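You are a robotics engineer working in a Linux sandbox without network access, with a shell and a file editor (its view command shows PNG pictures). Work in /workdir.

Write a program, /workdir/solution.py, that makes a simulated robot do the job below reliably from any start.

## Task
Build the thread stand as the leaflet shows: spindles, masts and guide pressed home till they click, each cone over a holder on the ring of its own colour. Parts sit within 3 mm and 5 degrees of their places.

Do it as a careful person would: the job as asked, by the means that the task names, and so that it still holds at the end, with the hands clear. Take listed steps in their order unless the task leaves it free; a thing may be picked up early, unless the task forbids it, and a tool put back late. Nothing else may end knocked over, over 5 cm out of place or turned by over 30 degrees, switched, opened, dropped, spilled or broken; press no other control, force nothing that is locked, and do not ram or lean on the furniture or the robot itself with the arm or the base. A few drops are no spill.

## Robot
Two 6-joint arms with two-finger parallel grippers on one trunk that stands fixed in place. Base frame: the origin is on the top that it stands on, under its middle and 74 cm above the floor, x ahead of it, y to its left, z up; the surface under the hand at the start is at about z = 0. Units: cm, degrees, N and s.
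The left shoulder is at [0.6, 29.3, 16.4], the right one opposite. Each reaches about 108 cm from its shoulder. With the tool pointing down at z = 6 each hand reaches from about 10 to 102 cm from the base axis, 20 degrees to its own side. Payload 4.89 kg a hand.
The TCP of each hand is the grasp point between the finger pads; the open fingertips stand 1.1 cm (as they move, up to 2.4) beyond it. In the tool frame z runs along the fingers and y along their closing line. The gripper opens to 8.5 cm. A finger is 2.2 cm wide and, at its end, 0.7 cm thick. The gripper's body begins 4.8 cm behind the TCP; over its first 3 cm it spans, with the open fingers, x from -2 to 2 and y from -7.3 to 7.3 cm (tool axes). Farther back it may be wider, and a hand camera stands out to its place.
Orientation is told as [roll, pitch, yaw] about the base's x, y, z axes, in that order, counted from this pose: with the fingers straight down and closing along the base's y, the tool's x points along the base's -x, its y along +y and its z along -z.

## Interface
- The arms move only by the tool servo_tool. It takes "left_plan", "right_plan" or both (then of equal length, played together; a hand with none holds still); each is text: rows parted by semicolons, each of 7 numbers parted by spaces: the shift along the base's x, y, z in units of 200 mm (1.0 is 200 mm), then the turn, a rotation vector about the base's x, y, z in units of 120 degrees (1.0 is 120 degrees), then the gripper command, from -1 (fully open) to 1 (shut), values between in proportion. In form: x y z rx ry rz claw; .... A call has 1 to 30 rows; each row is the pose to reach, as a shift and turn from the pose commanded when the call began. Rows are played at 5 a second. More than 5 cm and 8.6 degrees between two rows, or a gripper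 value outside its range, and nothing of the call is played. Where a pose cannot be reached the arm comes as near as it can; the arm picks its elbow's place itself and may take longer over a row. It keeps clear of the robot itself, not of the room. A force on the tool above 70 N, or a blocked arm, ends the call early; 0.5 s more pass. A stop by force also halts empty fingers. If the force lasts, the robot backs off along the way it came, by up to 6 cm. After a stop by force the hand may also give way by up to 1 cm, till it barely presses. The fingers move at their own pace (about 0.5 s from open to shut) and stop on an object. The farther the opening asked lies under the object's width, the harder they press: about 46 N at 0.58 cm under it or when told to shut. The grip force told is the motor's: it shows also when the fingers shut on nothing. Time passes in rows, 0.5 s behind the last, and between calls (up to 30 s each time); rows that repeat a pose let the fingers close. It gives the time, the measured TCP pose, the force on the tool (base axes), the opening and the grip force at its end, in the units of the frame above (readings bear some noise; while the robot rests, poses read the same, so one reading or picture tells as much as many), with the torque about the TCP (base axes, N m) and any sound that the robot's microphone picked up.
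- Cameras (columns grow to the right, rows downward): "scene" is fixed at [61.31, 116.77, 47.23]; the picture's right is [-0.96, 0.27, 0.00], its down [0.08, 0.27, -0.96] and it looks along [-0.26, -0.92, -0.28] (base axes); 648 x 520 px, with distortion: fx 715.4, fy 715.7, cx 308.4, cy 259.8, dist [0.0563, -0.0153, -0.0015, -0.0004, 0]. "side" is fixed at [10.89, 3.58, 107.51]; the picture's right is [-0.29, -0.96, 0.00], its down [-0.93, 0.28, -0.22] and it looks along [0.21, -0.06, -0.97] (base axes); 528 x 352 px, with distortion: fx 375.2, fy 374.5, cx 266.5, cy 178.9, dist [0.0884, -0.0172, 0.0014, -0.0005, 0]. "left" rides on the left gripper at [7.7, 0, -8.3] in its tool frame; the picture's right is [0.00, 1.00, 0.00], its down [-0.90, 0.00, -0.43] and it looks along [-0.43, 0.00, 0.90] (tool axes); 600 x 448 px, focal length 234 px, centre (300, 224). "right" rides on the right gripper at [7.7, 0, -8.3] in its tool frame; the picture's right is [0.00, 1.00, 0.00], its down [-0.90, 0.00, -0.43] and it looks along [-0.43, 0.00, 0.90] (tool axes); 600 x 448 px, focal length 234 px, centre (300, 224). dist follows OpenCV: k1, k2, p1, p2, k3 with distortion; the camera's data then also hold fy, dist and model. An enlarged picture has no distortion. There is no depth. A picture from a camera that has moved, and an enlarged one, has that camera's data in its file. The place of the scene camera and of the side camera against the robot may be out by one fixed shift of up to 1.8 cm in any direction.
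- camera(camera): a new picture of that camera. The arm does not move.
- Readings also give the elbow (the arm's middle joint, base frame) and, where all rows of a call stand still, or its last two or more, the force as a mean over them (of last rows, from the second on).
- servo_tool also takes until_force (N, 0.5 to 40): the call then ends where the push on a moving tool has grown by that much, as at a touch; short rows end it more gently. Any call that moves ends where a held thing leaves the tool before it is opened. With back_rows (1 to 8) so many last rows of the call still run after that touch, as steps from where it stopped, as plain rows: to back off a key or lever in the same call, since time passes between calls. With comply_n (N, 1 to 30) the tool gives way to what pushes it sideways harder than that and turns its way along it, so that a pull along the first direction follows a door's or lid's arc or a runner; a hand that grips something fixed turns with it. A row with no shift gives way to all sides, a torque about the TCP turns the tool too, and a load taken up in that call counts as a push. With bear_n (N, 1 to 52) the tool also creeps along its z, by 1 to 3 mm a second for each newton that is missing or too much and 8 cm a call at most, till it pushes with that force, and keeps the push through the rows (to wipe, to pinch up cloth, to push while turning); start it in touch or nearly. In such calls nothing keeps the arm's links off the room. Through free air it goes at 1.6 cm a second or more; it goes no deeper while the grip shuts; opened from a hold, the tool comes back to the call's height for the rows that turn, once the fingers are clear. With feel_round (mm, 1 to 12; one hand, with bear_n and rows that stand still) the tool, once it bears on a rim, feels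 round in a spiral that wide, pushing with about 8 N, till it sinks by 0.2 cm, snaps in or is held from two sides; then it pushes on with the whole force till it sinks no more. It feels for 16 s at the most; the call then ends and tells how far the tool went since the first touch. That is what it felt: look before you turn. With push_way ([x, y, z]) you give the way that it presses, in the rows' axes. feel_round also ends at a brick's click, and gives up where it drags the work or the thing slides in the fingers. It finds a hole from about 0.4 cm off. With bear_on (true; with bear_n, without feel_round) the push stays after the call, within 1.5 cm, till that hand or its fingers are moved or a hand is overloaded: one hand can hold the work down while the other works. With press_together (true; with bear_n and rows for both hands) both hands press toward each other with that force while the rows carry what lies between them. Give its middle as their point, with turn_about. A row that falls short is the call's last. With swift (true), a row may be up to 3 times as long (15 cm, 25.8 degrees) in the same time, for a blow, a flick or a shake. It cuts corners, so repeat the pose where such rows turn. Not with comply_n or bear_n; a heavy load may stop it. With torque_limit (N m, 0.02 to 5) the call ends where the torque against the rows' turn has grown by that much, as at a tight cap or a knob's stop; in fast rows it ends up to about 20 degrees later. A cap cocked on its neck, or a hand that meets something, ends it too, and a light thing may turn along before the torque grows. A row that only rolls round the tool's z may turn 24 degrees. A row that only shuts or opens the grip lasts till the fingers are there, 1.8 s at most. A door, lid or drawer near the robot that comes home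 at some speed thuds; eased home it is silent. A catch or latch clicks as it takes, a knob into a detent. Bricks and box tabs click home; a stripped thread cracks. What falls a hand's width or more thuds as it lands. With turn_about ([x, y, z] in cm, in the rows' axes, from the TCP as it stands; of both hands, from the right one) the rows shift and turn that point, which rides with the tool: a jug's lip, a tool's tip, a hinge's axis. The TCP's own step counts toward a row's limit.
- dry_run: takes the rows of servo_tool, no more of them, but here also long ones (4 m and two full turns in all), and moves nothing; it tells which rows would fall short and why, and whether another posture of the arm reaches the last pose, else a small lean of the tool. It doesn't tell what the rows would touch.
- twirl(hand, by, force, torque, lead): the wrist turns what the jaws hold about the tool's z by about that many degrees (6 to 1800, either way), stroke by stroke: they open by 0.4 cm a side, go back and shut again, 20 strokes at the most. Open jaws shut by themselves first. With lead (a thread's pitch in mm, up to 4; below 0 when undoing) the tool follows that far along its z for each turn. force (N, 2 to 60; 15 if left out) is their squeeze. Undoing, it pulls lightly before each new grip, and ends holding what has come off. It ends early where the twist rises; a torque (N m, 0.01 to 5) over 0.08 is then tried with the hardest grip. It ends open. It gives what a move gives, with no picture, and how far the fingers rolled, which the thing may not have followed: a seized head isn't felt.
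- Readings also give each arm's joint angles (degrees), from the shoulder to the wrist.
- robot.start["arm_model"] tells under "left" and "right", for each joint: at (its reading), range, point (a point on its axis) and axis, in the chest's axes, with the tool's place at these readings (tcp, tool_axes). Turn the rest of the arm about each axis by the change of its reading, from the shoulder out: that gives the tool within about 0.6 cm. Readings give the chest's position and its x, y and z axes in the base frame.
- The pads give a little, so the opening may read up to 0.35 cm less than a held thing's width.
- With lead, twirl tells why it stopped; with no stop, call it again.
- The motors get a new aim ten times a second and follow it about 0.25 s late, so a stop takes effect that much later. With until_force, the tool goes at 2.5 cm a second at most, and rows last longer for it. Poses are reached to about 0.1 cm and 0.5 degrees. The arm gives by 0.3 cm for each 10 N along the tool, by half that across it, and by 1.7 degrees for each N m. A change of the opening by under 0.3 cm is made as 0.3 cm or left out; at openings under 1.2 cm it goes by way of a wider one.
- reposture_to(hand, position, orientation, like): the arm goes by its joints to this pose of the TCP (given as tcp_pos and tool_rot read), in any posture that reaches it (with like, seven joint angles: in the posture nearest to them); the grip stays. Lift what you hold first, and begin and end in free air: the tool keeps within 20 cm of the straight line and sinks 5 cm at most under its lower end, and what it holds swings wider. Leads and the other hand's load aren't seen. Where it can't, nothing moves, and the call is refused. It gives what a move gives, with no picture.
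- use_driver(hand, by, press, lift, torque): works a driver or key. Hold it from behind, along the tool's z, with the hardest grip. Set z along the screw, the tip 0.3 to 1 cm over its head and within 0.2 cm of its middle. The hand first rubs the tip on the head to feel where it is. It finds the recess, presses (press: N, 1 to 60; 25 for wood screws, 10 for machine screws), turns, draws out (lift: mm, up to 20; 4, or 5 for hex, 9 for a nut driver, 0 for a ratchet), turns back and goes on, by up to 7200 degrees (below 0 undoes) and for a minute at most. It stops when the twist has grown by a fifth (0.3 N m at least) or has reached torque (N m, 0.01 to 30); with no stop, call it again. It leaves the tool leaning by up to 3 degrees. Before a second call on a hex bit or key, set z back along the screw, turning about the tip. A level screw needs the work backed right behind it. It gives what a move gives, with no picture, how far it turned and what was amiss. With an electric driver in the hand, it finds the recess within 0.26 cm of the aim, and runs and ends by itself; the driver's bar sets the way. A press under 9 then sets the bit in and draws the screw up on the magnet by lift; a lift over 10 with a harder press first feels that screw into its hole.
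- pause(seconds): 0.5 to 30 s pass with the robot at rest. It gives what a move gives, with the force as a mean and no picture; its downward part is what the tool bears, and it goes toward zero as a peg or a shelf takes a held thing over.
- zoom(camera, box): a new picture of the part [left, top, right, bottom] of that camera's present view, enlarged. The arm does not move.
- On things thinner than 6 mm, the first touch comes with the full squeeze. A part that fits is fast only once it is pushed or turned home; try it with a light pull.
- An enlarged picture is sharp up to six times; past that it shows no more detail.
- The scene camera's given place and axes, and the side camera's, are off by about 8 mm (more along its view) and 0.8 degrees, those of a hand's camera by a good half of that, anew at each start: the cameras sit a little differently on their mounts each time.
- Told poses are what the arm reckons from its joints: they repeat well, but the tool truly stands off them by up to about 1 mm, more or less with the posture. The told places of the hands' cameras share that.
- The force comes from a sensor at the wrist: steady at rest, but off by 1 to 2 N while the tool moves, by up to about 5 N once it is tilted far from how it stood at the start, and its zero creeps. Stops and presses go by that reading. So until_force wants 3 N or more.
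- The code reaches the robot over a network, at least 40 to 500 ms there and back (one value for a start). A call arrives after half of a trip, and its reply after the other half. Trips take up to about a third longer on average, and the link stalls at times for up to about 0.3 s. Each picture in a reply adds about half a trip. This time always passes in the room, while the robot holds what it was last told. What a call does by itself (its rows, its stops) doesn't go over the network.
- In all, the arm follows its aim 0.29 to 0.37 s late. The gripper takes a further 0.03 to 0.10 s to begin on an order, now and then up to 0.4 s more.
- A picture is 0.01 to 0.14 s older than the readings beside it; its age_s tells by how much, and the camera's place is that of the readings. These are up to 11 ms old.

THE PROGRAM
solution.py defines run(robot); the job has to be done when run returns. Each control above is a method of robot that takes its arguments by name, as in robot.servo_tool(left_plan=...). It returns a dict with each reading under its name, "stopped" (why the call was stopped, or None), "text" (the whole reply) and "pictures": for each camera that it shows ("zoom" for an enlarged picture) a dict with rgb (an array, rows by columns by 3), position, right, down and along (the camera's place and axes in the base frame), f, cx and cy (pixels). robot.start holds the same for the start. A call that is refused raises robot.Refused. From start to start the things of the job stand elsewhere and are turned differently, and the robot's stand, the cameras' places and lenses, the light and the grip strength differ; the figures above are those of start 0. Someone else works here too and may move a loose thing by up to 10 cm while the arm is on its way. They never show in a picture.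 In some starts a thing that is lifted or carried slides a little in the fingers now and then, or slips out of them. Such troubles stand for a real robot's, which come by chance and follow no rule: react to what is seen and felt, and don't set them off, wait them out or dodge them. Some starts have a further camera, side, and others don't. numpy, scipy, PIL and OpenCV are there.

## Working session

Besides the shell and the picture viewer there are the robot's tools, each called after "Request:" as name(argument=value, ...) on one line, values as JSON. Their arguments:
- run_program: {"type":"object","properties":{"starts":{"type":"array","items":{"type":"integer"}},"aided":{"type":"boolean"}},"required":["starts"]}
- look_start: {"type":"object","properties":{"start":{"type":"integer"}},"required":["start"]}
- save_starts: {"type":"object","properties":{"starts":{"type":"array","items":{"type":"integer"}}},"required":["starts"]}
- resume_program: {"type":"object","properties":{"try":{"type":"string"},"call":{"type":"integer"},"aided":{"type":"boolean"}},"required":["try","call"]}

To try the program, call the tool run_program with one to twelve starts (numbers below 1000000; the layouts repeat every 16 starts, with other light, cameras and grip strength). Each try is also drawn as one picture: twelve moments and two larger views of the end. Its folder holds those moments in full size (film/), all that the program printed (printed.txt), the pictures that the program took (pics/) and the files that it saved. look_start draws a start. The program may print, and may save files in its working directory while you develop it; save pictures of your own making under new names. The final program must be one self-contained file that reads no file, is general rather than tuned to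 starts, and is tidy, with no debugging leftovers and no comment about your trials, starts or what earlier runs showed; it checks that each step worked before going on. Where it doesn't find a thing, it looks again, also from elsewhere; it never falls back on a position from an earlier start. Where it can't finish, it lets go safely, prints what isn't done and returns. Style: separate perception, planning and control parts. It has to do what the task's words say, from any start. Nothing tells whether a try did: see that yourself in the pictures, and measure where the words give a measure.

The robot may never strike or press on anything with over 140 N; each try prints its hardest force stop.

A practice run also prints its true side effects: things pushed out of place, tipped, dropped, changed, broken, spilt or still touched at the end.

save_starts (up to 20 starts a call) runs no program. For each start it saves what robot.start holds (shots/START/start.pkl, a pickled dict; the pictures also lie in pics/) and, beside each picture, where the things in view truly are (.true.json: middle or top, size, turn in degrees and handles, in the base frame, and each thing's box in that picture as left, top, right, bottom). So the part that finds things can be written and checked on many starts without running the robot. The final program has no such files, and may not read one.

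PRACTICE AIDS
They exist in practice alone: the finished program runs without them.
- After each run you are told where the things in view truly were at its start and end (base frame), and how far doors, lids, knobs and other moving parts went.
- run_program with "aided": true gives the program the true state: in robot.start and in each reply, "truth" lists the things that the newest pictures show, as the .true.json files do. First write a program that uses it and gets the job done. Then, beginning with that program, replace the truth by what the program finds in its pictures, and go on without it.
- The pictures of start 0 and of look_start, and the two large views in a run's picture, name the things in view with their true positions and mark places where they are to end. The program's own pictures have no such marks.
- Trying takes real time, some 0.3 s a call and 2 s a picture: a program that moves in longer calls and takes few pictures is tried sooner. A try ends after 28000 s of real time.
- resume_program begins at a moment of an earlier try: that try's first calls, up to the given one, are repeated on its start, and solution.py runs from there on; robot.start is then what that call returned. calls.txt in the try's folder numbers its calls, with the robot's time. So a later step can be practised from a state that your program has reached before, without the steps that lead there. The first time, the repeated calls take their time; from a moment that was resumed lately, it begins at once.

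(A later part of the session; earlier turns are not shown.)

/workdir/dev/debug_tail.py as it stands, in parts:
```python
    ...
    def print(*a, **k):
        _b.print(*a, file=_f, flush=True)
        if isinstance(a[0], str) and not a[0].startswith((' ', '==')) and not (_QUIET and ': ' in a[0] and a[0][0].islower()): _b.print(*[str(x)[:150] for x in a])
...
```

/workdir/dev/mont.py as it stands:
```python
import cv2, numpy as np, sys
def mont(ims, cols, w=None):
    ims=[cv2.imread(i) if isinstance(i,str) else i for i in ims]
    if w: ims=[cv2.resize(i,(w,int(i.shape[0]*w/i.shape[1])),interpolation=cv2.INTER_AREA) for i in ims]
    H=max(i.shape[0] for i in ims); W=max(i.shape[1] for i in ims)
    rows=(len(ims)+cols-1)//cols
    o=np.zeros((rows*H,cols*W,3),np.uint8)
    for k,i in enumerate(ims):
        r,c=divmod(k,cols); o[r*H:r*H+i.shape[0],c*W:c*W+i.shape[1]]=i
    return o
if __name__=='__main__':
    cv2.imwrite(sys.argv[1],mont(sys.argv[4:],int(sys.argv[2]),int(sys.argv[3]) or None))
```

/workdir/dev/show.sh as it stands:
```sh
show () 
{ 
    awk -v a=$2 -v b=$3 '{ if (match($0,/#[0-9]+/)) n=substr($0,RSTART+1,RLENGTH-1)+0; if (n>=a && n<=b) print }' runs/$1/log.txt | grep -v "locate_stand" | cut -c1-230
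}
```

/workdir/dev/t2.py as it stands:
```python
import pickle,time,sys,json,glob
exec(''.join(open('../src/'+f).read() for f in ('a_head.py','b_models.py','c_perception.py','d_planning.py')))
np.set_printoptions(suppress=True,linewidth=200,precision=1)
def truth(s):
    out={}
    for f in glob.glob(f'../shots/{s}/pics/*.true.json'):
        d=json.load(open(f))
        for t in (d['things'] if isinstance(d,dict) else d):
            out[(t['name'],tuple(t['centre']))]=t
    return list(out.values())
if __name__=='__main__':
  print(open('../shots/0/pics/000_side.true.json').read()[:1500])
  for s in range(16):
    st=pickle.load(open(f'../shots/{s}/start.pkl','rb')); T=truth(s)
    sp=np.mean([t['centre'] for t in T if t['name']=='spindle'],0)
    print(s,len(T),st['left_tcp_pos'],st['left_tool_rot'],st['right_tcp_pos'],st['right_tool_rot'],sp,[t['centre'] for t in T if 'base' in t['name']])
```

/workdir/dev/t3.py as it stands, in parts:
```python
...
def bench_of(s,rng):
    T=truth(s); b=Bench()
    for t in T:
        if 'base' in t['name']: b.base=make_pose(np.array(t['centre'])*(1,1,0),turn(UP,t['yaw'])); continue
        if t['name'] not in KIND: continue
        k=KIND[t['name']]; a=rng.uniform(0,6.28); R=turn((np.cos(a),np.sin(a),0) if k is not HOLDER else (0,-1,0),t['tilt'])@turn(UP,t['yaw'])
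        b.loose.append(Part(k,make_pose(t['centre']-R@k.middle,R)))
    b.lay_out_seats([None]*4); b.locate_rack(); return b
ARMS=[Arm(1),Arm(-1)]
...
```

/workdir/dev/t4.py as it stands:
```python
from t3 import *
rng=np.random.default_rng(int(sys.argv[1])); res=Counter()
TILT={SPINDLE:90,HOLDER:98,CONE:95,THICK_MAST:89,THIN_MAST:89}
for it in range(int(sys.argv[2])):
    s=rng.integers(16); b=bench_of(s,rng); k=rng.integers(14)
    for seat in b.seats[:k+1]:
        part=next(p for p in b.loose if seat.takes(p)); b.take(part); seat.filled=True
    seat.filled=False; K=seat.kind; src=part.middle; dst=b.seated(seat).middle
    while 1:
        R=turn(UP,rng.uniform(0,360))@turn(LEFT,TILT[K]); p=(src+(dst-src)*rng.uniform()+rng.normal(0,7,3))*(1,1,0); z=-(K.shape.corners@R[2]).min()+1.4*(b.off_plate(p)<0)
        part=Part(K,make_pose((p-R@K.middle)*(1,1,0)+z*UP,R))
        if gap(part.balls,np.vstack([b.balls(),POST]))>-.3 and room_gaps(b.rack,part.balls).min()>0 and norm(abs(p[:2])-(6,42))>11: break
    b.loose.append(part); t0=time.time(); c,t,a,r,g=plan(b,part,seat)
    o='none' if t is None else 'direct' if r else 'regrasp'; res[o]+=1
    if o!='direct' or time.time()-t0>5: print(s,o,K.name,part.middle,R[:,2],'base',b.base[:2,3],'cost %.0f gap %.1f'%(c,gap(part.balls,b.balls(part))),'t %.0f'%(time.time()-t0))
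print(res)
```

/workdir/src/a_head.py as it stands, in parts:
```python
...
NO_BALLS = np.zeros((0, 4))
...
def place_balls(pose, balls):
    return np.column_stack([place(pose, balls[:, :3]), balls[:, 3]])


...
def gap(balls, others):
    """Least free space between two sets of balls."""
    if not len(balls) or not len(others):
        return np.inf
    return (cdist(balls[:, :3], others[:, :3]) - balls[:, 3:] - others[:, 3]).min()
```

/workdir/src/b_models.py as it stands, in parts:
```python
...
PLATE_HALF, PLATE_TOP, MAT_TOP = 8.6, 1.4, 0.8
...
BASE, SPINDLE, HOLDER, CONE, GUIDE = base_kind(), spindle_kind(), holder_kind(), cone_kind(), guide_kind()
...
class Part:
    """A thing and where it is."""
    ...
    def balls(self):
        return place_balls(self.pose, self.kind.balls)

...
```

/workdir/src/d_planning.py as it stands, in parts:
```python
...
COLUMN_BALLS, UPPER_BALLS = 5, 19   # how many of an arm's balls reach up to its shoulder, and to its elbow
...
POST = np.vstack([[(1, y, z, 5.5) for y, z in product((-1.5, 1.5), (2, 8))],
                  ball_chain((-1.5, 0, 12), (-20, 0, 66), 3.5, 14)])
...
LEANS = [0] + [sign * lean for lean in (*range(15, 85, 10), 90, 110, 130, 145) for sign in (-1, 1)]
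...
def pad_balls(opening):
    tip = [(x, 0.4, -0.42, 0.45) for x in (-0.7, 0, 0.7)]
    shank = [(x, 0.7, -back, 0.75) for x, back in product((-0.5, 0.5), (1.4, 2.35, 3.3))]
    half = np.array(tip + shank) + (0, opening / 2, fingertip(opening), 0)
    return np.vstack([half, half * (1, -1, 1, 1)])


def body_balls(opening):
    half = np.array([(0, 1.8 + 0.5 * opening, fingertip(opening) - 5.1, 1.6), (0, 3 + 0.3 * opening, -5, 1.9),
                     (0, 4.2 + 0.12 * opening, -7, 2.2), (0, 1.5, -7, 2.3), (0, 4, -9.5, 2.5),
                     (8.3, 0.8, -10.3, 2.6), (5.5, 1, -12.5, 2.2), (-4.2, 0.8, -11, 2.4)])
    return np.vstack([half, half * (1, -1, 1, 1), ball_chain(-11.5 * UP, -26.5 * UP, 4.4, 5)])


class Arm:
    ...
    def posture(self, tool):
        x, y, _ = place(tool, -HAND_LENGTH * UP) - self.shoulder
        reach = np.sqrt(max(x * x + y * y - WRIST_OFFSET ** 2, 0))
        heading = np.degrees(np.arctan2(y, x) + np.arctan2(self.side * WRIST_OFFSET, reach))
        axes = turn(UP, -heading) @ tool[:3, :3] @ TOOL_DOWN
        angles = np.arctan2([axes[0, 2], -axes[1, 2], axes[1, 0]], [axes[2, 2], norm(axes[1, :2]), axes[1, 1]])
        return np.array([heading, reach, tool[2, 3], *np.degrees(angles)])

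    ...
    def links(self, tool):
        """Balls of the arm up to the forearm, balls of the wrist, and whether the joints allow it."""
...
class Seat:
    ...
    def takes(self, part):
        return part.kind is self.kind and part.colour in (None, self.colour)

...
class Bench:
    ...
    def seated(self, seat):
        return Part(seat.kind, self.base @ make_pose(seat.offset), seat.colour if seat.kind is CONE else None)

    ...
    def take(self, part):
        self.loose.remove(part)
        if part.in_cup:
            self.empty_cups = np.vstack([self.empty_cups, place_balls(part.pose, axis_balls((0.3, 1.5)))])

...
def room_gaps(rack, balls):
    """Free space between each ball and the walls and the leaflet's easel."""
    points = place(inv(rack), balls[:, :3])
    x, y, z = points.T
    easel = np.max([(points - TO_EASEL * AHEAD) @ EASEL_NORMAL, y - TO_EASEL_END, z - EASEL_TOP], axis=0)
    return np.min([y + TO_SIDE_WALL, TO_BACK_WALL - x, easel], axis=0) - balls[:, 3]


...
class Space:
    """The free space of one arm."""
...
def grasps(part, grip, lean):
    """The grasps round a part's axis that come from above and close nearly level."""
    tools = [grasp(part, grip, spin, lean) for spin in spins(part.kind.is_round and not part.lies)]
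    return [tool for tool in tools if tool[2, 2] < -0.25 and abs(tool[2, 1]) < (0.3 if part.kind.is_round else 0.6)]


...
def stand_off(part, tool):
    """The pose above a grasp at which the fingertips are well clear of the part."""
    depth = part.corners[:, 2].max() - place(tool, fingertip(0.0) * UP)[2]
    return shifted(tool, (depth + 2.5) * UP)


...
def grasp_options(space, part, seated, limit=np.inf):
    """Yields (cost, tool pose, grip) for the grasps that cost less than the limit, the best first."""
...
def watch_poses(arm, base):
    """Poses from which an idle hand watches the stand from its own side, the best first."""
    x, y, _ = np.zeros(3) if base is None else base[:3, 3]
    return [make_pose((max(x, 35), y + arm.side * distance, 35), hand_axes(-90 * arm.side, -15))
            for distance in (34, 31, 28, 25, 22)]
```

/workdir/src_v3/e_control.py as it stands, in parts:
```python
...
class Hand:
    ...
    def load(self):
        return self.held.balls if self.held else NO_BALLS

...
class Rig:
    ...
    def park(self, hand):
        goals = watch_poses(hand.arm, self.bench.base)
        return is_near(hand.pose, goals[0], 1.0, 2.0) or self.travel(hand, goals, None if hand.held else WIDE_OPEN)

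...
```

View /workdir/runs/014_start36/film.png

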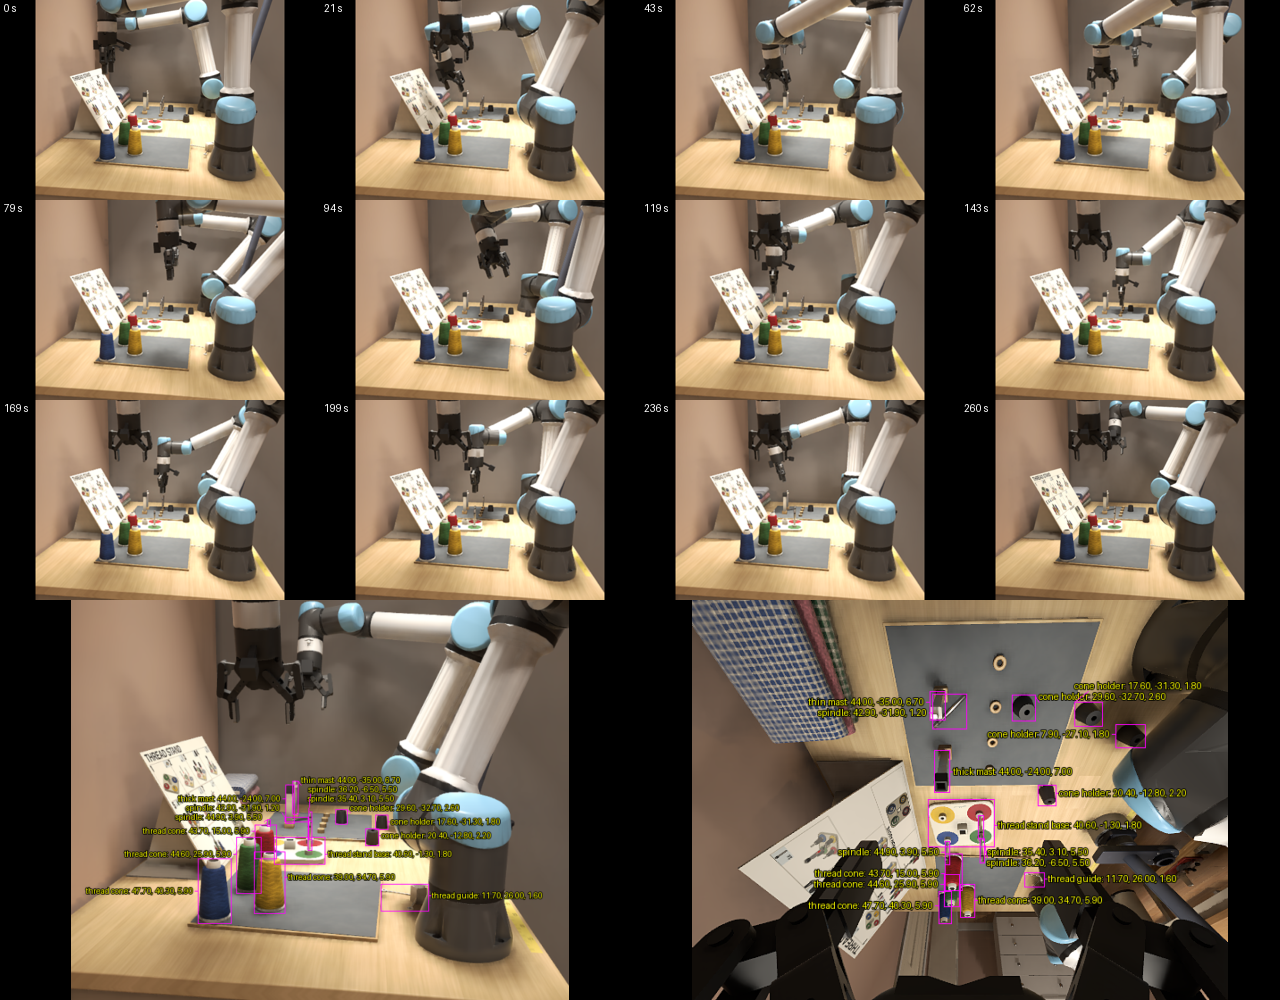

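```bash
cd /workdir && source dev/show.sh; show 014_start36 135 180; echo; grep -n "does not go\|made out" runs/014_start46/log.txt runs/014_start37/log.txt; grep -B14 -A22 "does not go" runs/014_start46/log.txt | grep -v locate_stand | cut -c1-260; echo; grep -B14 -A25 "does not go" runs/014_start37/log.txt | grep -v locate_stand| cut -c1-260
```

```text
    #135 right {'until_force': 5} stop [36.26, -6.44, 8.65] F [0.0, -0.8, 0.8] op 0.79 
    #136 right {'until_force': 12} stop [36.28, -6.45, 8.65] F [0.6, -0.7, 1.3] op 0.79 
    #137 right {'until_force': 22} stop [36.23, -6.48, 8.53] F [0.1, -0.6, 0.8] op 0.79 {'heard': 'snap'}
== spindle on the yellow ring  (#139 t=198 real=332)
  #143 confirm spindle sup [0.87] moved [-0.04 -0.01  0.09  0.04  0.02 -2.13] [ 34.62 -39.42   4.85] tilt 0.2 ERR [ 0.12 -0.02 -0.05] true tilt 0 cpu 0.0
    #145 right {'until_force': 6}  [34.64, -39.36, 7.92] F [0.3, -0.4, 0.2] op 2.84 
  #146 confirm spindle sup [0.83 0.82] moved [-0.01 -0.   -0.03 -0.01  0.11 -1.79] [ 34.61 -39.42   4.81] tilt 0.1 ERR [ 0.11 -0.02 -0.09] true tilt 0 cpu 0.1
  #146 grip right (4.8, 2.0) posture [-22.49  25.49   7.92   0.1   -0.01   6.59] in hand [ 0.   -0.06  2.41] [ 0. -0. -1.]
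    #148 right {'until_force': 25}  [34.65, -39.39, 10.39] F [0.6, -0.4, -1.1] op 0.79 
    #150 right {} stop [42.14, -30.96, 23.9] F [0.4, -0.6, -0.2] op 0.0 {'heard': 'thud', 'stopped in row 5 (right hand)': 'the held thing left the tool; the commanded pose is now the measured one'}
spindle on the yellow ring: it has slipped from the fingers
  #156 recognise spindle/1 at [ 43.07 -32.03   0.77] sup 0.49 [ 42.98 -31.94   1.24] tilt 89.4 ERR [ 0.08 -0.04  0.04] true tilt 90
  #157 recognise spindle/1 at [ 47.46 -16.36   0.77] sup 0.22 
  #158 recognise spindle/1 at [ 52.06 -22.21   0.77] sup 0.18 
  #159 recognise spindle/1 at [47.25 -9.46  0.77] sup 0.09 
  #160 recognise spindle/1 at [ 46.41 -27.22   0.77] sup 0.24 
  #161 recognise spindle/0 at [ 34.4 -19.6   2. ] sup 0.28 
  #162 recognise spindle/0 at [ 34.6 -39.4   2. ] sup 0.24 
  #163 recognise spindle/0 at [ 34.4 -26.2   2. ] sup 0.25 
  #165 recognise spindle/1 at [ 42.86 -32.03   0.77] sup 0.50 [ 42.98 -31.95   1.22] tilt 89.5 ERR [ 0.08 -0.05  0.02] true tilt 90
  #166 recognise spindle/1 at [37.96 -9.74  1.67] sup 0.16 
  #167 recognise spindle/1 at [44.03 -9.34  1.67] sup 0.13 
  #168 recognise spindle/1 at [ 53.73 -16.98   0.77] sup 0.27 
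  #169 recognise spindle/1 at [49.09 -6.1   1.67] sup 0.15 
  #170 recognise spindle/1 at [ 45.79 -60.04   0.77] sup 0.16 
  #171 recognise spindle/1 at [ 41.82 -60.04   0.77] sup 0.19 
  #172 recognise spindle/0 at [ 34.4 -32.8   2. ] sup 0.33 
  #173 recognise spindle/0 at [47.8 11.   2. ] sup 0.05 
  #174 recognise spindle/0 at [ 52. -19.   2.] sup 0.13 
  #177 recognise spindle/1 at [ 42.98 -31.95   1.22] sup 0.55 [ 42.95 -32.05   1.28] tilt 87.8 ERR [ 0.05 -0.15  0.08] true tilt 90
  #177 triangulate spindle sup [0.59 0.58] [ 42.95 -31.94   1.15] tilt 87.8 ERR [ 0.05 -0.04 -0.05] true tilt 90
spindle on the yellow ring: neither hand can get at it
spindle on the yellow ring: neither hand can get at it
spindle on the yellow ring: neither hand can get at it
spindle on the yellow ring: neither hand can get at it
spindle on the yellow ring: neither hand can get at it
spindle on the yellow ring: neither hand can get at it
spindle on the yellow ring: neither hand can get at it
spindle on the yellow ring: neither hand can get at it
spindle on the yellow ring: neither hand can get at it
spindle on the yellow ring: neither hand can get at it
spindle on the yellow ring: neither hand can get at it
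Stopped, since the spindle on the yellow ring could not be set. Not done: spindle on the yellow ring, cone holder on the blue ring, cone holder on the green ring, cone holder on the red ring, cone holder on the yellow ring, thick 
VERDICT filled 3/15 worst 0.07 bad []
END calls 179 t 259.6 real 441

runs/014_start46/log.txt:195:cone on the red ring: it does not go onto its seat
runs/014_start37/log.txt:161:cone on the red ring: it does not go onto its seat
runs/014_start37/log.txt:165:cone on the red ring: it cannot be made out in the fingers
  #374 confirm cone sup [0.83] moved [ 0.04  0.33 -0.09 -0.27 -0.82  3.23] [39.85 11.85  5.72] tilt 11.4 ERR [0.05 0.05 0.12] true tilt 12 cpu 0.2
    #376 left {'until_force': 6}  [39.85, 11.37, 8.78] F [0.6, -0.7, 0.4] op 6.59 
    #377 left {'until_force': 6}  [39.84, 11.43, 8.07] F [0.8, -0.5, 0.2] op 6.59 
  #378 confirm cone sup [0.76 0.83] moved [-0.01 -0.   -0.12  0.19 -0.9   4.47] [39.84 11.83  5.59] tilt 11.6 ERR [ 0.04  0.03 -0.01] true tilt 12 cpu 0.1
  #378 grip left (5.3, 2.2) posture [-30.46  47.04   8.07   5.71  10.   -58.57] in hand [-0.1  -0.01  2.31] [-0.  0. -1.]
    #380 left {'until_force': 25}  [39.8, 11.43, 10.57] F [0.6, -0.5, -0.6] op 4.4 
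  #387 measure_held cone sup [0.83 0.75] moved [ 0.04  0.04  0.03 -0.2  -0.03  0.88] [31.92 -7.96 17.79] tilt 0.6 ERR [ 0.02  0.04 -0.01] true tilt 1 cpu 0.1
    #390 left {'until_force': 5}  [31.79, -8.11, 13.99] F [0.0, -0.2, 0.3] op 4.32 
    #391 left {'until_force': 5}  [31.79, -8.13, 10.17] F [-0.2, -0.4, 0.0] op 4.32 
    #392 left {'until_force': 5} stop [31.8, -8.12, 9.54] F [0.1, -0.3, 1.6] op 4.32 
    #394 left {'until_force': 10} stop [31.79, -8.11, 9.54] F [0.2, -0.3, 1.7] op 4.32 
    #396 left {'until_force': 10} stop [31.78, -8.12, 9.54] F [-0.1, -0.2, 1.4] op 4.32 
    #398 left {'until_force': 12} stop [31.77, -8.12, 9.54] F [-0.3, 0.1, 1.5] op 4.32 
cone on the red ring: it does not go onto its seat
    #400 left {'until_force': 25}  [31.73, -8.13, 12.58] F [0.0, -0.2, -0.6] op 4.32 
  #406 measure_held cone sup [0.82 0.73] moved [-0.04  0.   -0.49  0.27  0.06  0.38] [31.91 -8.01 17.25] tilt 0.4 ERR [0.01 0.09 0.05] true tilt 0 cpu 0.1
    #409 left {'until_force': 5}  [31.81, -8.03, 14.38] F [-0.3, 0.1, 0.1] op 4.32 
    #410 left {'until_force': 5}  [31.83, -7.93, 10.71] F [-0.1, 0.0, 0.2] op 4.32 
    #411 left {'until_force': 5} stop [31.82, -8.0, 9.55] F [-0.4, -0.1, 0.8] op 4.32 
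  #416 measure_released cone sup [0.77 0.78] moved [ 0.1   0.07  0.03  0.27 -0.38  0.5 ] [31.96 -7.95  6.56] tilt 0.4 ERR [0.06 0.05 0.06] true tilt 0 cpu 0.1
== cone on the yellow ring  (#416 t=586 real=986)
  #421 confirm cone sup [0.87] moved [-0.31 -0.17  0.32 -0.09 -0.25  0.29] [46.68 42.13  6.04] tilt 0.7 ERR [-0.02  0.03  0.14] true tilt 0 cpu 0.0
    #423 left {'until_force': 6}  [46.71, 42.12, 9.14] F [0.1, 0.1, 0.8] op 6.59 
    #424 left {'until_force': 6}  [46.67, 42.13, 8.41] F [-0.4, -0.1, 0.5] op 6.59 
  #425 confirm cone sup [0.87 0.8 ] moved [ 0.01 -0.   -0.05 -0.   -0.03 -0.26] [46.69 42.13  5.99] tilt 0.7 ERR [-0.01  0.03  0.09] true tilt 0 cpu 0.1
  #425 grip left (5.3, 2.2) posture [19.63 38.24  8.41 -0.27 -0.33 -5.13] in hand [-0.    0.01  2.22] [ 0.01 -0.   -1.  ]
    #427 left {'until_force': 25}  [46.63, 42.12, 10.91] F [-0.2, 0.3, -0.6] op 4.43 
  #433 measure_held cone sup [0.83 0.82] moved [ 0.05 -0.01 -0.55 -0.33 -0.32 -2.27] [41.28 -5.82 17.09] tilt 0.5 ERR [ 0.08  0.08 -0.01] true tilt 0 cpu 0.1
    #436 left {'until_force': 5}  [41.26, -5.9, 14.4] F [-0.8, 0.0, 0.1] op 4.32 
    #437 left {'until_force': 5}  [41.24, -5.87, 10.74] F [-0.2, 0.0, -0.1] op 4.32 
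    #438 left {'until_force': 5} stop [41.3, -5.88, 9.53] F [0.0, 0.1, 1.3] op 4.32 
    #439 left {'until_force': 3}  [41.18, -5.89, 9.54] F [0.4, 0.4, 0.9] op 4.32 

== cone on the red ring  (#311 t=504 real=810)
  #314 confirm cone sup [0.79] moved [-0.24  0.13  0.34 -0.06 -0.13  3.  ] [47.49 16.52  6.04] tilt 0.5 ERR [-0.01  0.02  0.14] true tilt 0 cpu 0.2
    #316 left {'until_force': 6}  [47.48, 16.51, 9.15] F [-0.1, -0.5, 0.9] op 6.63 
    #317 left {'until_force': 6}  [47.5, 16.5, 8.41] F [0.0, -0.3, 0.8] op 6.63 
  #318 confirm cone sup [0.81 0.76] moved [ 0.02  0.   -0.08  0.04  0.04  0.21] [47.51 16.52  5.96] tilt 0.5 ERR [0.01 0.02 0.06] true tilt 0 cpu 0.1
  #318 grip left (5.3, 2.2) posture [-15.65  46.88   8.41   0.1    0.1    0.25] in hand [-0.01  0.02  2.25] [ 0.01  0.   -1.  ]
    #320 left {'until_force': 25}  [47.51, 16.53, 10.9] F [-0.4, -0.4, -0.6] op 4.0 
  #326 measure_held cone sup [0.3  0.27] moved [-0.25  0.25 -0.32  0.24  0.62 -1.73] [27.43  5.39 17.41] tilt 0.3 ERR [-0.17  0.29  2.11] true tilt 0 cpu 0.5
    #329 left {'until_force': 5}  [27.89, 4.88, 14.13] F [-0.5, -0.8, 0.1] op 4.0 
    #330 left {'until_force': 5} stop [27.82, 4.94, 11.41] F [-0.4, 0.6, 1.5] op 4.0 
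    #332 left {'until_force': 10} stop [27.81, 4.94, 11.41] F [0.0, 0.0, 1.3] op 4.0 
    #334 left {'until_force': 10} stop [27.79, 4.93, 11.4] F [-0.3, -0.3, 1.2] op 4.0 
    #336 left {'until_force': 12} stop [27.78, 4.93, 11.4] F [-0.2, 0.1, 1.7] op 4.0 
cone on the red ring: it does not go onto its seat
    #338 left {'until_force': 25}  [27.83, 5.01, 14.4] F [-0.2, -0.6, -0.8] op 4.0 
  #344 measure_held cone sup [0.27 0.25] moved [ 0.05 -0.09 -0.31 -1.58 -0.96 -1.16] [27.64  5.18 17.39] tilt 1.8 ERR [-0.16  0.28  1.79] true tilt 0 cpu 0.5
cone on the red ring: it cannot be made out in the fingers
  #350 measure_held cone sup [0.57 0.1 ] moved [ 0.33 -1.29 -1.59 -5.46 -0.45  1.61] [27.97  4.31 16.1 ] tilt 5.5 ERR [ 0.07 -0.59  0.5 ] true tilt 0 cpu 0.5
  #356 measure_held cone sup [0.81 0.73] moved [-0.41  1.01 -0.4   5.03  1.73 -0.21] [27.41  5.67 17.34] tilt 5.4 ERR [ 0.01 -0.03  0.04] true tilt 5 cpu 0.1
    #359 left {'until_force': 5}  [27.7, 5.03, 16.25] F [0.1, -0.2, 0.0] op 4.0 
    #360 left {'until_force': 5}  [27.68, 5.14, 12.63] F [-0.2, -0.2, 0.1] op 4.0 
    #361 left {'until_force': 5} stop [27.69, 5.03, 11.39] F [-0.6, 0.0, 1.3] op 4.0 
    #362 left {'until_force': 3}  [27.67, 5.12, 11.4] F [-0.5, -0.7, 0.9] op 4.0 
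  #367 measure_released cone sup [0.87 0.78] moved [ 0.05  0.07  0.02  0.09 -0.23  0.81] [27.7   5.16  6.53] tilt 0.2 ERR [0.   0.06 0.03] true tilt 0 cpu 0.1
== cone on the yellow ring  (#367 t=590 real=974)
  #370 confirm cone sup [0.85] moved [-0.13  0.    0.19 -0.15  0.    3.43] [40.64 33.85  6.07] tilt 0.6 ERR [-0.06  0.05  0.17] true tilt 0 cpu 0.1
    #372 left {'until_force': 6}  [40.65, 33.97, 9.13] F [-0.1, 0.0, 0.4] op 6.57 
    #373 left {'until_force': 6}  [40.66, 33.8, 8.45] F [-0.1, 0.4, 0.4] op 6.57 
  #374 confirm cone sup [0.85 0.78] moved [ 0.02 -0.   -0.09  0.01  0.04 -1.12] [40.66 33.85  5.97] tilt 0.5 ERR [-0.04  0.05  0.07] true tilt 0 cpu 0.1
  #374 grip left (5.3, 2.2) posture [ 8.59 32.95  8.45 -0.24  0.27 -6.99] in hand [0.   0.04 2.28] [ 0.01  0.   -1.  ]
    #376 left {'until_force': 25}  [40.64, 33.8, 10.97] F [-0.2, -0.1, -1.0] op 4.4 
  #382 measure_held cone sup [0.86 0.69] moved [ 0.01  0.02 -0.55  0.29 -0.   -1.18] [28.73 -4.45 17.19] tilt 0.3 ERR [ 0.03  0.05 -0.01] true tilt 0 cpu 0.1
    #385 left {'until_force': 5}  [28.72, -4.45, 14.49] F [0.2, -0.2, 0.4] op 4.31 
    #386 left {'until_force': 5}  [28.7, -4.45, 10.81] F [-0.2, -0.1, 0.1] op 4.31 
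```

```bash
cd /workdir/dev && cat ev.py && cat > t5.py <<'E'
from t3 import *
ev=pickle.load(open('../runs/014_start36/ev.pkl','rb'))
pose=[e for e in ev if e[0]=='rec'][-1][5][0]; print(pose)
rng=np.random.default_rng(0); b=bench_of(4,rng)
for p in b.loose:
    if p.kind.at_first.in_cup: p.in_cup=p.kind.at_first.in_cup
for seat in b.seats[:4]:
    part=next(p for p in b.loose if seat.takes(p)); b.take(part); seat.filled=True
seat.filled=False; part=Part(SPINDLE,pose); b.loose.append(part)
a=ARMS[1]; park={a:watch_poses(a,b.base)[0] for a in ARMS}
sp=Space(a,b.balls(part),ARMS[0].balls(park[ARMS[0]],8.5),b.rack)
def why(self,tool,opening,load=NO_BALLS):
    arm, wrist, allowed = self.arm.links(tool)
    body = place_balls(tool, body_balls(opening)); pads=place_balls(tool, pad_balls(opening))
    hand = np.vstack([body, pads]); load = place_balls(tool, load); whole = np.vstack([arm, wrist, hand, load])
    d=dict(joints=9 if allowed else -9, floor=min((balls[:, 2] - balls[:, 3]).min() for balls in (body, wrist))-PLATE_TOP, self=min(gap(hand, arm) - 2.7, gap(wrist, arm[:UPPER_BALLS]) - 3.7), post=gap(whole,POST)-1.8, other=gap(whole,self.other_arm)-3, pads=gap(pads,self.things), body=gap(body,self.things), arm=gap(np.vstack([arm[COLUMN_BALLS:], wrist]), self.things) - 1.8, room=room_gaps(self.rack, whole).min() - 0.7)
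    return {k:round(float(v),1) for k,v in d.items() if v<.3}
if __name__=='__main__':
  for g in part.kind.grips[1:]:
    for lean in LEANS:
        for t in grasps(part,g,lean):
            w=why(sp,t,g.gape)
            if min(w.values(),default=0)>-1: print(g.height,lean,a.posture(t),w,why(sp,stand_off(part,t),g.gape))
  print([ (round(c),g.height) for c,t,g in grasp_options(sp,part,b.seated(seat))])
E
python3 t5.py
```

```text
import pickle,time,sys,json,glob,os
exec(''.join(open(f).read() for f in sorted(glob.glob('/workdir/src/[a-f]_*.py'))))
from mont import mont
np.set_printoptions(suppress=True,linewidth=200,precision=2)
KN={k.name:k for k in (BASE,)+LEAFLET_ORDER}
NAMES = {'spindle':'spindle','cone holder':'cone holder','cone':'thread cone','thick mast':'thick mast','thin mast':'thin mast','guide':'thread guide','base':'thread stand base'}
class Run:
    def __init__(s,n,st='*'):
        s.dir=glob.glob('/workdir/runs/%03d_start%s'%(int(n),st))[0]; s.ev=pickle.load(open(s.dir+'/ev.pkl','rb'))
        fs=sorted((f for f in glob.glob(s.dir+'/pics/*.png') if '/000_' not in f),key=lambda f:int(f.split('/')[-1].split('_')[0]))
        s.files=dict(zip([e[1] for e in s.ev if e[0]=='call' and e[2] in('camera','zoom')],fs))
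    def view(s,d):
        rgb=cv2.imread(s.files[d['n']])[:,:,::-1]
        T=d['told']; v=View(dict(rgb=rgb,right=T[:3,0],down=T[:3,1],along=T[:3,2],position=T[:3,3],f=d['focal'],cx=d['centre'][0]+.5,cy=d['centre'][1]+.5),np.eye(4))
        v.pose=d['pose'].copy(); v.blockers=d['blockers'].astype(float); v.n=d['n']; return v
    def of(s,tag): return [e for e in s.ev if e[0]==tag]
def draw(view,shape,pose,txt='',col=(0,255,0)):
    im=view.rgb[:,:,::-1].copy()
    if pose is not None:
        P,U,_,_=view.outline(shape,pose)[:4]
        for u,ok in zip(U,view.sees(P)): 
            if abs(u).max()<3000: cv2.circle(im,(int(u[0]*8),int(u[1]*8)),6,col if ok else (0,0,255),-1,cv2.LINE_AA,3)
    cv2.putText(im,txt,(5,25),0,.8,(0,255,255),2); return im
[[  0.   -0.7   0.7  40. ]
 [  0.    0.7   0.7 -34.9]
 [ -1.   -0.    0.    1.1]
 [  0.    0.    0.    1. ]]
4.8 -90 [-4.6 36.4  3.5 -1.5  1.6 48.5] {'body': -0.5} {'body': -0.2}
4.8 90 [  -4.6   36.4    3.5   -1.5    1.6 -131.5] {'body': -0.5} {'body': -0.2}
6.2 -45 [ 11.7  55.8   3.6  38.1 -21.2  24.8] {'body': -0.9} {'body': -0.9}
6.2 -90 [-3.  37.8  3.5 -1.5  1.6 46.9] {'body': -0.2} {'body': 0.2}
6.2 90 [  -3.    37.8    3.5   -1.5    1.6 -133.1] {'body': -0.2} {'body': 0.2}
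3.2 -75 [ 0.9 41.4  3.6  9.4 -8.7 42.3] {'pads': 0.1, 'body': -0.3} {'pads': 0.2, 'body': -0.0}
3.2 75 [   0.9   41.4    3.6    9.4   -8.7 -137.7] {'pads': 0.1, 'body': -0.3} {'pads': 0.2, 'body': -0.0}
1.6 -65 [  3.4  44.1   3.6  17.7 -14.6  38.2] {'pads': -0.3, 'body': -0.8} {'pads': -0.2, 'body': -0.7}
1.6 65 [   3.4   44.1    3.6   17.7  -14.6 -141.8] {'pads': -0.3, 'body': -0.8} {'pads': -0.2, 'body': -0.7}
0.0 -90 [-10.9  32.    3.3  -1.3   1.8  54.8] {'body': -0.8} {'body': -0.7}
0.0 90 [ -10.9   32.     3.3   -1.3    1.8 -125.2] {'body': -0.8} {'body': -0.7}
0.0 -110 [-24.8  25.    3.5  -8.4  20.6  67.1] {'pads': -0.1, 'body': 0.0} {'pads': -0.1, 'body': 0.1}
0.0 110 [ -24.8   25.     3.5   -8.4   20.6 -112.9] {'pads': -0.1, 'body': 0.0} {'pads': -0.1, 'body': 0.1}
[]
```

```bash
cd /workdir && for f in runs/014_start*/log.txt runs/012_start*/log.txt; do grep -H -B2 -A14 "slipped from" $f | grep "left the tool\|slipped\|triangulate\|sup 0.[5-9]" | cut -c1-220; done
```

```text
runs/014_start35/log.txt-    #107 right {} stop [28.33, -3.41, 19.85] F [-0.4, 0.8, 0.1] op 0.0 {'heard': 'thud', 'stopped in row 5 (right hand)': 'the held thing left the tool; the commanded pose is now the measured one
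runs/014_start35/log.txt:spindle on the blue ring: it has slipped from the fingers
runs/014_start35/log.txt-  #114 recognise spindle/1 at [28.75 -1.69  1.67] sup 0.67 [28.8  -1.78  1.92] tilt 87.7 ERR [-0.3   1.02 -1.08] true tilt 90
runs/014_start36/log.txt-    #150 right {} stop [42.14, -30.96, 23.9] F [0.4, -0.6, -0.2] op 0.0 {'heard': 'thud', 'stopped in row 5 (right hand)': 'the held thing left the tool; the commanded pose is now the measured on
runs/014_start36/log.txt:spindle on the yellow ring: it has slipped from the fingers
runs/014_start36/log.txt-  #165 recognise spindle/1 at [ 42.86 -32.03   0.77] sup 0.50 [ 42.98 -31.95   1.22] tilt 89.5 ERR [ 0.08 -0.05  0.02] true tilt 90
runs/014_start42/log.txt-    #147 right {} stop [31.85, -4.47, 12.86] F [-0.3, -0.1, 0.2] op 0.0 {'stopped in row 3 (right hand)': 'the held thing left the tool; the commanded pose is now the measured one'}
runs/014_start42/log.txt:spindle on the yellow ring: it has slipped from the fingers
runs/014_start42/log.txt-  #153 recognise spindle/9 at [31.83 -4.36  1.45] sup 0.81 [31.82 -4.22  5.51] tilt 1.6 ERR [ 0.02  0.08 -0.09] true tilt 0
runs/014_start42/log.txt-  #156 triangulate spindle sup [0.79 0.73] [31.8  -4.3   5.56] tilt 1.5 ERR [ 0.    0.   -0.04] true tilt 0
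runs/014_start42/log.txt-    #463 left {} stop [19.13, 25.47, 17.03] F [1.0, 0.1, -0.4] op 0.0 {'stopped in row 4 (left hand)': 'the held thing left the tool; the commanded pose is now the measured one'}
runs/014_start42/log.txt:guide: it has slipped from the fingers
runs/014_start42/log.txt-  #470 recognise guide/1 at [16.25 27.56  2.55] sup 0.77 [16.38 27.52  1.51] tilt 0.5 ERR [-0.02 -0.08 -0.09] true tilt 0 dyaw 0.1
runs/014_start42/log.txt-  #473 recognise guide/1 at [16.38 27.52  1.54] sup 0.83 [16.38 27.49  1.51] tilt 0.3 ERR [-0.02 -0.11 -0.09] true tilt 0 dyaw 0.1
runs/014_start42/log.txt-  #473 triangulate guide sup [0.78 0.86] [16.37 27.51  1.51] tilt 0.2 ERR [-0.03 -0.09 -0.09] true tilt 0 dyaw 0.1
runs/014_start46/log.txt-    #126 right {} stop [31.9, -8.08, 12.89] F [0.8, 0.6, 0.1] op 0.0 {'stopped in row 3 (right hand)': 'the held thing left the tool; the commanded pose is now the measured one'}
runs/014_start46/log.txt:spindle on the red ring: it has slipped from the fingers
runs/014_start46/log.txt-  #131 recognise spindle/9 at [31.9  -8.04  1.42] sup 0.84 [31.96 -7.69  5.44] tilt 0.8 ERR [ 0.06  0.31 -0.16] true tilt 0
runs/014_start46/log.txt-  #134 triangulate spindle sup [0.82 0.36] [31.98 -7.94  5.65] tilt 0.8 ERR [0.08 0.06 0.05] true tilt 0
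runs/014_start46/log.txt-  #137 recognise spindle/9 at [31.97 -7.75  1.34] sup 0.95 [31.81 -8.02  5.48] tilt 0.5 ERR [-0.09 -0.02 -0.12] true tilt 0
runs/014_start46/log.txt-  #137 triangulate spindle sup [0.84 0.95] [31.99 -8.02  5.75] tilt 0.1 ERR [ 0.09 -0.02  0.15] true tilt 0
runs/012_start16/log.txt-    #169 right {} stop [31.66, -20.54, 19.85] F [-0.3, -0.5, 0.4] op 0.0 {'heard': 'thud', 'stopped in row 4 (right hand)': 'the held thing left the tool; the commanded pose is now the measured o
runs/012_start16/log.txt:spindle on the red ring: it has slipped from the fingers
runs/012_start16/log.txt-  #175 recognise spindle/1 at [ 32.45 -22.25   0.77] sup 0.75 [ 32.65 -22.08   1.16] tilt 91.4 ERR [ 0.05  0.02 -0.04] true tilt 90
runs/012_start17/log.txt-    #362 left {} stop [38.9, 29.1, 21.53] F [-1.0, -0.2, -1.2] op 0.0 {'stopped in row 4 (left hand)': 'the held thing left the tool; the commanded pose is now the measured one'}
runs/012_start17/log.txt:cone on the blue ring: it has slipped from the fingers
runs/012_start17/log.txt-  #368 recognise cone/1 at [39.61 28.52  4.9 ] sup 0.89 [39.75 28.52  5.91] tilt 0.4 ERR [ 0.05 -0.08  0.01] true tilt 0
runs/012_start19/log.txt-    #372 left {} stop [45.51, 24.85, 21.84] F [0.1, -0.3, -0.6] op 0.72 {'heard': 'thud', 'stopped in row 4 (left hand)': 'the held thing left the tool; the commanded pose is now the measured one
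runs/012_start19/log.txt:cone on the red ring: it has slipped from the fingers
runs/012_start19/log.txt-  #378 recognise cone/1 at [41.32 28.98  4.9 ] sup 0.93 [40.77 29.52  3.  ] tilt 96.3 ERR [-0.13  0.12 -0.1 ] true tilt 96
```

```bash
cd /workdir/dev && (python3 t4.py 1 200 > /tmp/t4a.txt & python3 t4.py 2 200 > /tmp/t4b.txt; wait); cat /tmp/t4a.txt /tmp/t4b.txt | grep "none"
```

```text
11 none cone holder [ 24.1 -18.8   2.9] [-0.7  0.7 -0.1] base [ 27.2 -10.7] cost inf gap -0.2 t 0
2 none cone holder [15.8 -5.2  1.5] [ 0.7  0.7 -0.1] base [26.7 -0.4] cost inf gap 0.4 t 0
1 none cone holder [15.9  3.5  1.5] [-0.3  1.  -0.1] base [27.7  0.9] cost inf gap 0.6 t 0
4 none cone [29.1  1.9  2.4] [ 0.3 -1.  -0.1] base [40.6 -1.3] cost inf gap 0.5 t 0
7 none cone holder [  3.1 -17.4   1.5] [ 0.3  0.9 -0.1] base [25.4  1.1] cost inf gap 14.9 t 0
2 none cone holder [19.4  1.8  2.9] [ 0.8 -0.5 -0.1] base [26.7 -0.4] cost inf gap 0.1 t 0
8 none cone [50.9 -6.4  2.4] [ 0.2  1.  -0.1] base [30.4 -0.6] cost inf gap 7.9 t 0
6 none cone holder [27.3  3.1  2.9] [-0.5 -0.9 -0.1] base [36.8 -0.1] cost inf gap 0.2 t 0
12 none spindle [ 44.  -33.8   0.4] [-0.9 -0.5  0. ] base [38.9  1.8] cost inf gap 0.6 t 0
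2 none cone holder [ 26.2 -11.7   1.5] [-1.   0.3 -0.1] base [26.7 -0.4] cost inf gap 1.1 t 0
15 none cone holder [ 24.9 -36.    1.5] [ 0.2 -1.  -0.1] base [ 35.5 -14.2] cost inf gap 4.6 t 0
6 none cone holder [31.9 -6.3  2.9] [ 0.4 -0.9 -0.1] base [36.8 -0.1] cost inf gap 0.1 t 0
7 none cone holder [ 18.2 -29.8   1.5] [-0.3 -0.9 -0.1] base [25.4  1.1] cost inf gap 0.1 t 0
0 none cone holder [21.1 -9.8  2.9] [ 0.6  0.8 -0.1] base [26.5 -4.4] cost inf gap 0.1 t 0
15 none cone holder [ 30.2 -25.4   1.5] [ 0.9  0.3 -0.1] base [ 35.5 -14.2] cost inf gap 0.9 t 0
6 none cone holder [33.1 -7.2  2.9] [-0.   1.  -0.1] base [36.8 -0.1] cost inf gap 0.1 t 0
10 none cone holder [23.  -1.   2.9] [ 0.7 -0.7 -0.1] base [27.1  0.5] cost inf gap 0.1 t 0
Counter({'direct': 101, 'regrasp': 82, 'none': 17})
1 none spindle [28.9 -8.1  0.4] [1.  0.3 0. ] base [27.7  0.9] cost inf gap -0.2 t 1
4 none cone holder [42.1 -7.2  2.9] [ 0.8 -0.6 -0.1] base [40.6 -1.3] cost inf gap 0.1 t 0
11 none cone holder [ 40.1 -35.7   1.5] [ 0.3 -1.  -0.1] base [ 27.2 -10.7] cost inf gap 1.1 t 0
9 none cone holder [24.2  4.6  2.9] [ 0.5 -0.9 -0.1] base [25.8 -1. ] cost inf gap 0.1 t 0
4 none cone holder [ 48.3 -31.9   1.5] [-0.9  0.5 -0.1] base [40.6 -1.3] cost inf gap 2.6 t 0
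8 none cone [38.6 21.6  2.4] [-0.9  0.4 -0.1] base [30.4 -0.6] cost inf gap 0.4 t 0
7 none cone holder [13.3 -0.6  1.5] [-0.9  0.3 -0.1] base [25.4  1.1] cost inf gap 0.9 t 0
0 none cone holder [ 22.6 -40.6   1.5] [ 0.5 -0.8 -0.1] base [26.5 -4.4] cost inf gap 2.6 t 0
12 none spindle [ 24.5 -32.9   0.4] [0.8 0.6 0. ] base [38.9  1.8] cost inf gap 0.0 t 1
15 none cone holder [ 41.6 -25.2   1.5] [-1.  -0.1 -0.1] base [ 35.5 -14.2] cost inf gap 0.8 t 0
14 none thick mast [51.4 -9.7  1. ] [-0.1  1.   0. ] base [35.5 -2.3] cost inf gap 4.3 t 0
8 none cone holder [ 16.3 -38.    1.5] [ 0.8  0.6 -0.1] base [30.4 -0.6] cost inf gap 6.5 t 0
13 none cone holder [ 11.2 -20.7   1.5] [-1.   0.3 -0.1] base [29.2  0.1] cost inf gap 14.7 t 0
Counter({'direct': 113, 'regrasp': 74, 'none': 13})
```

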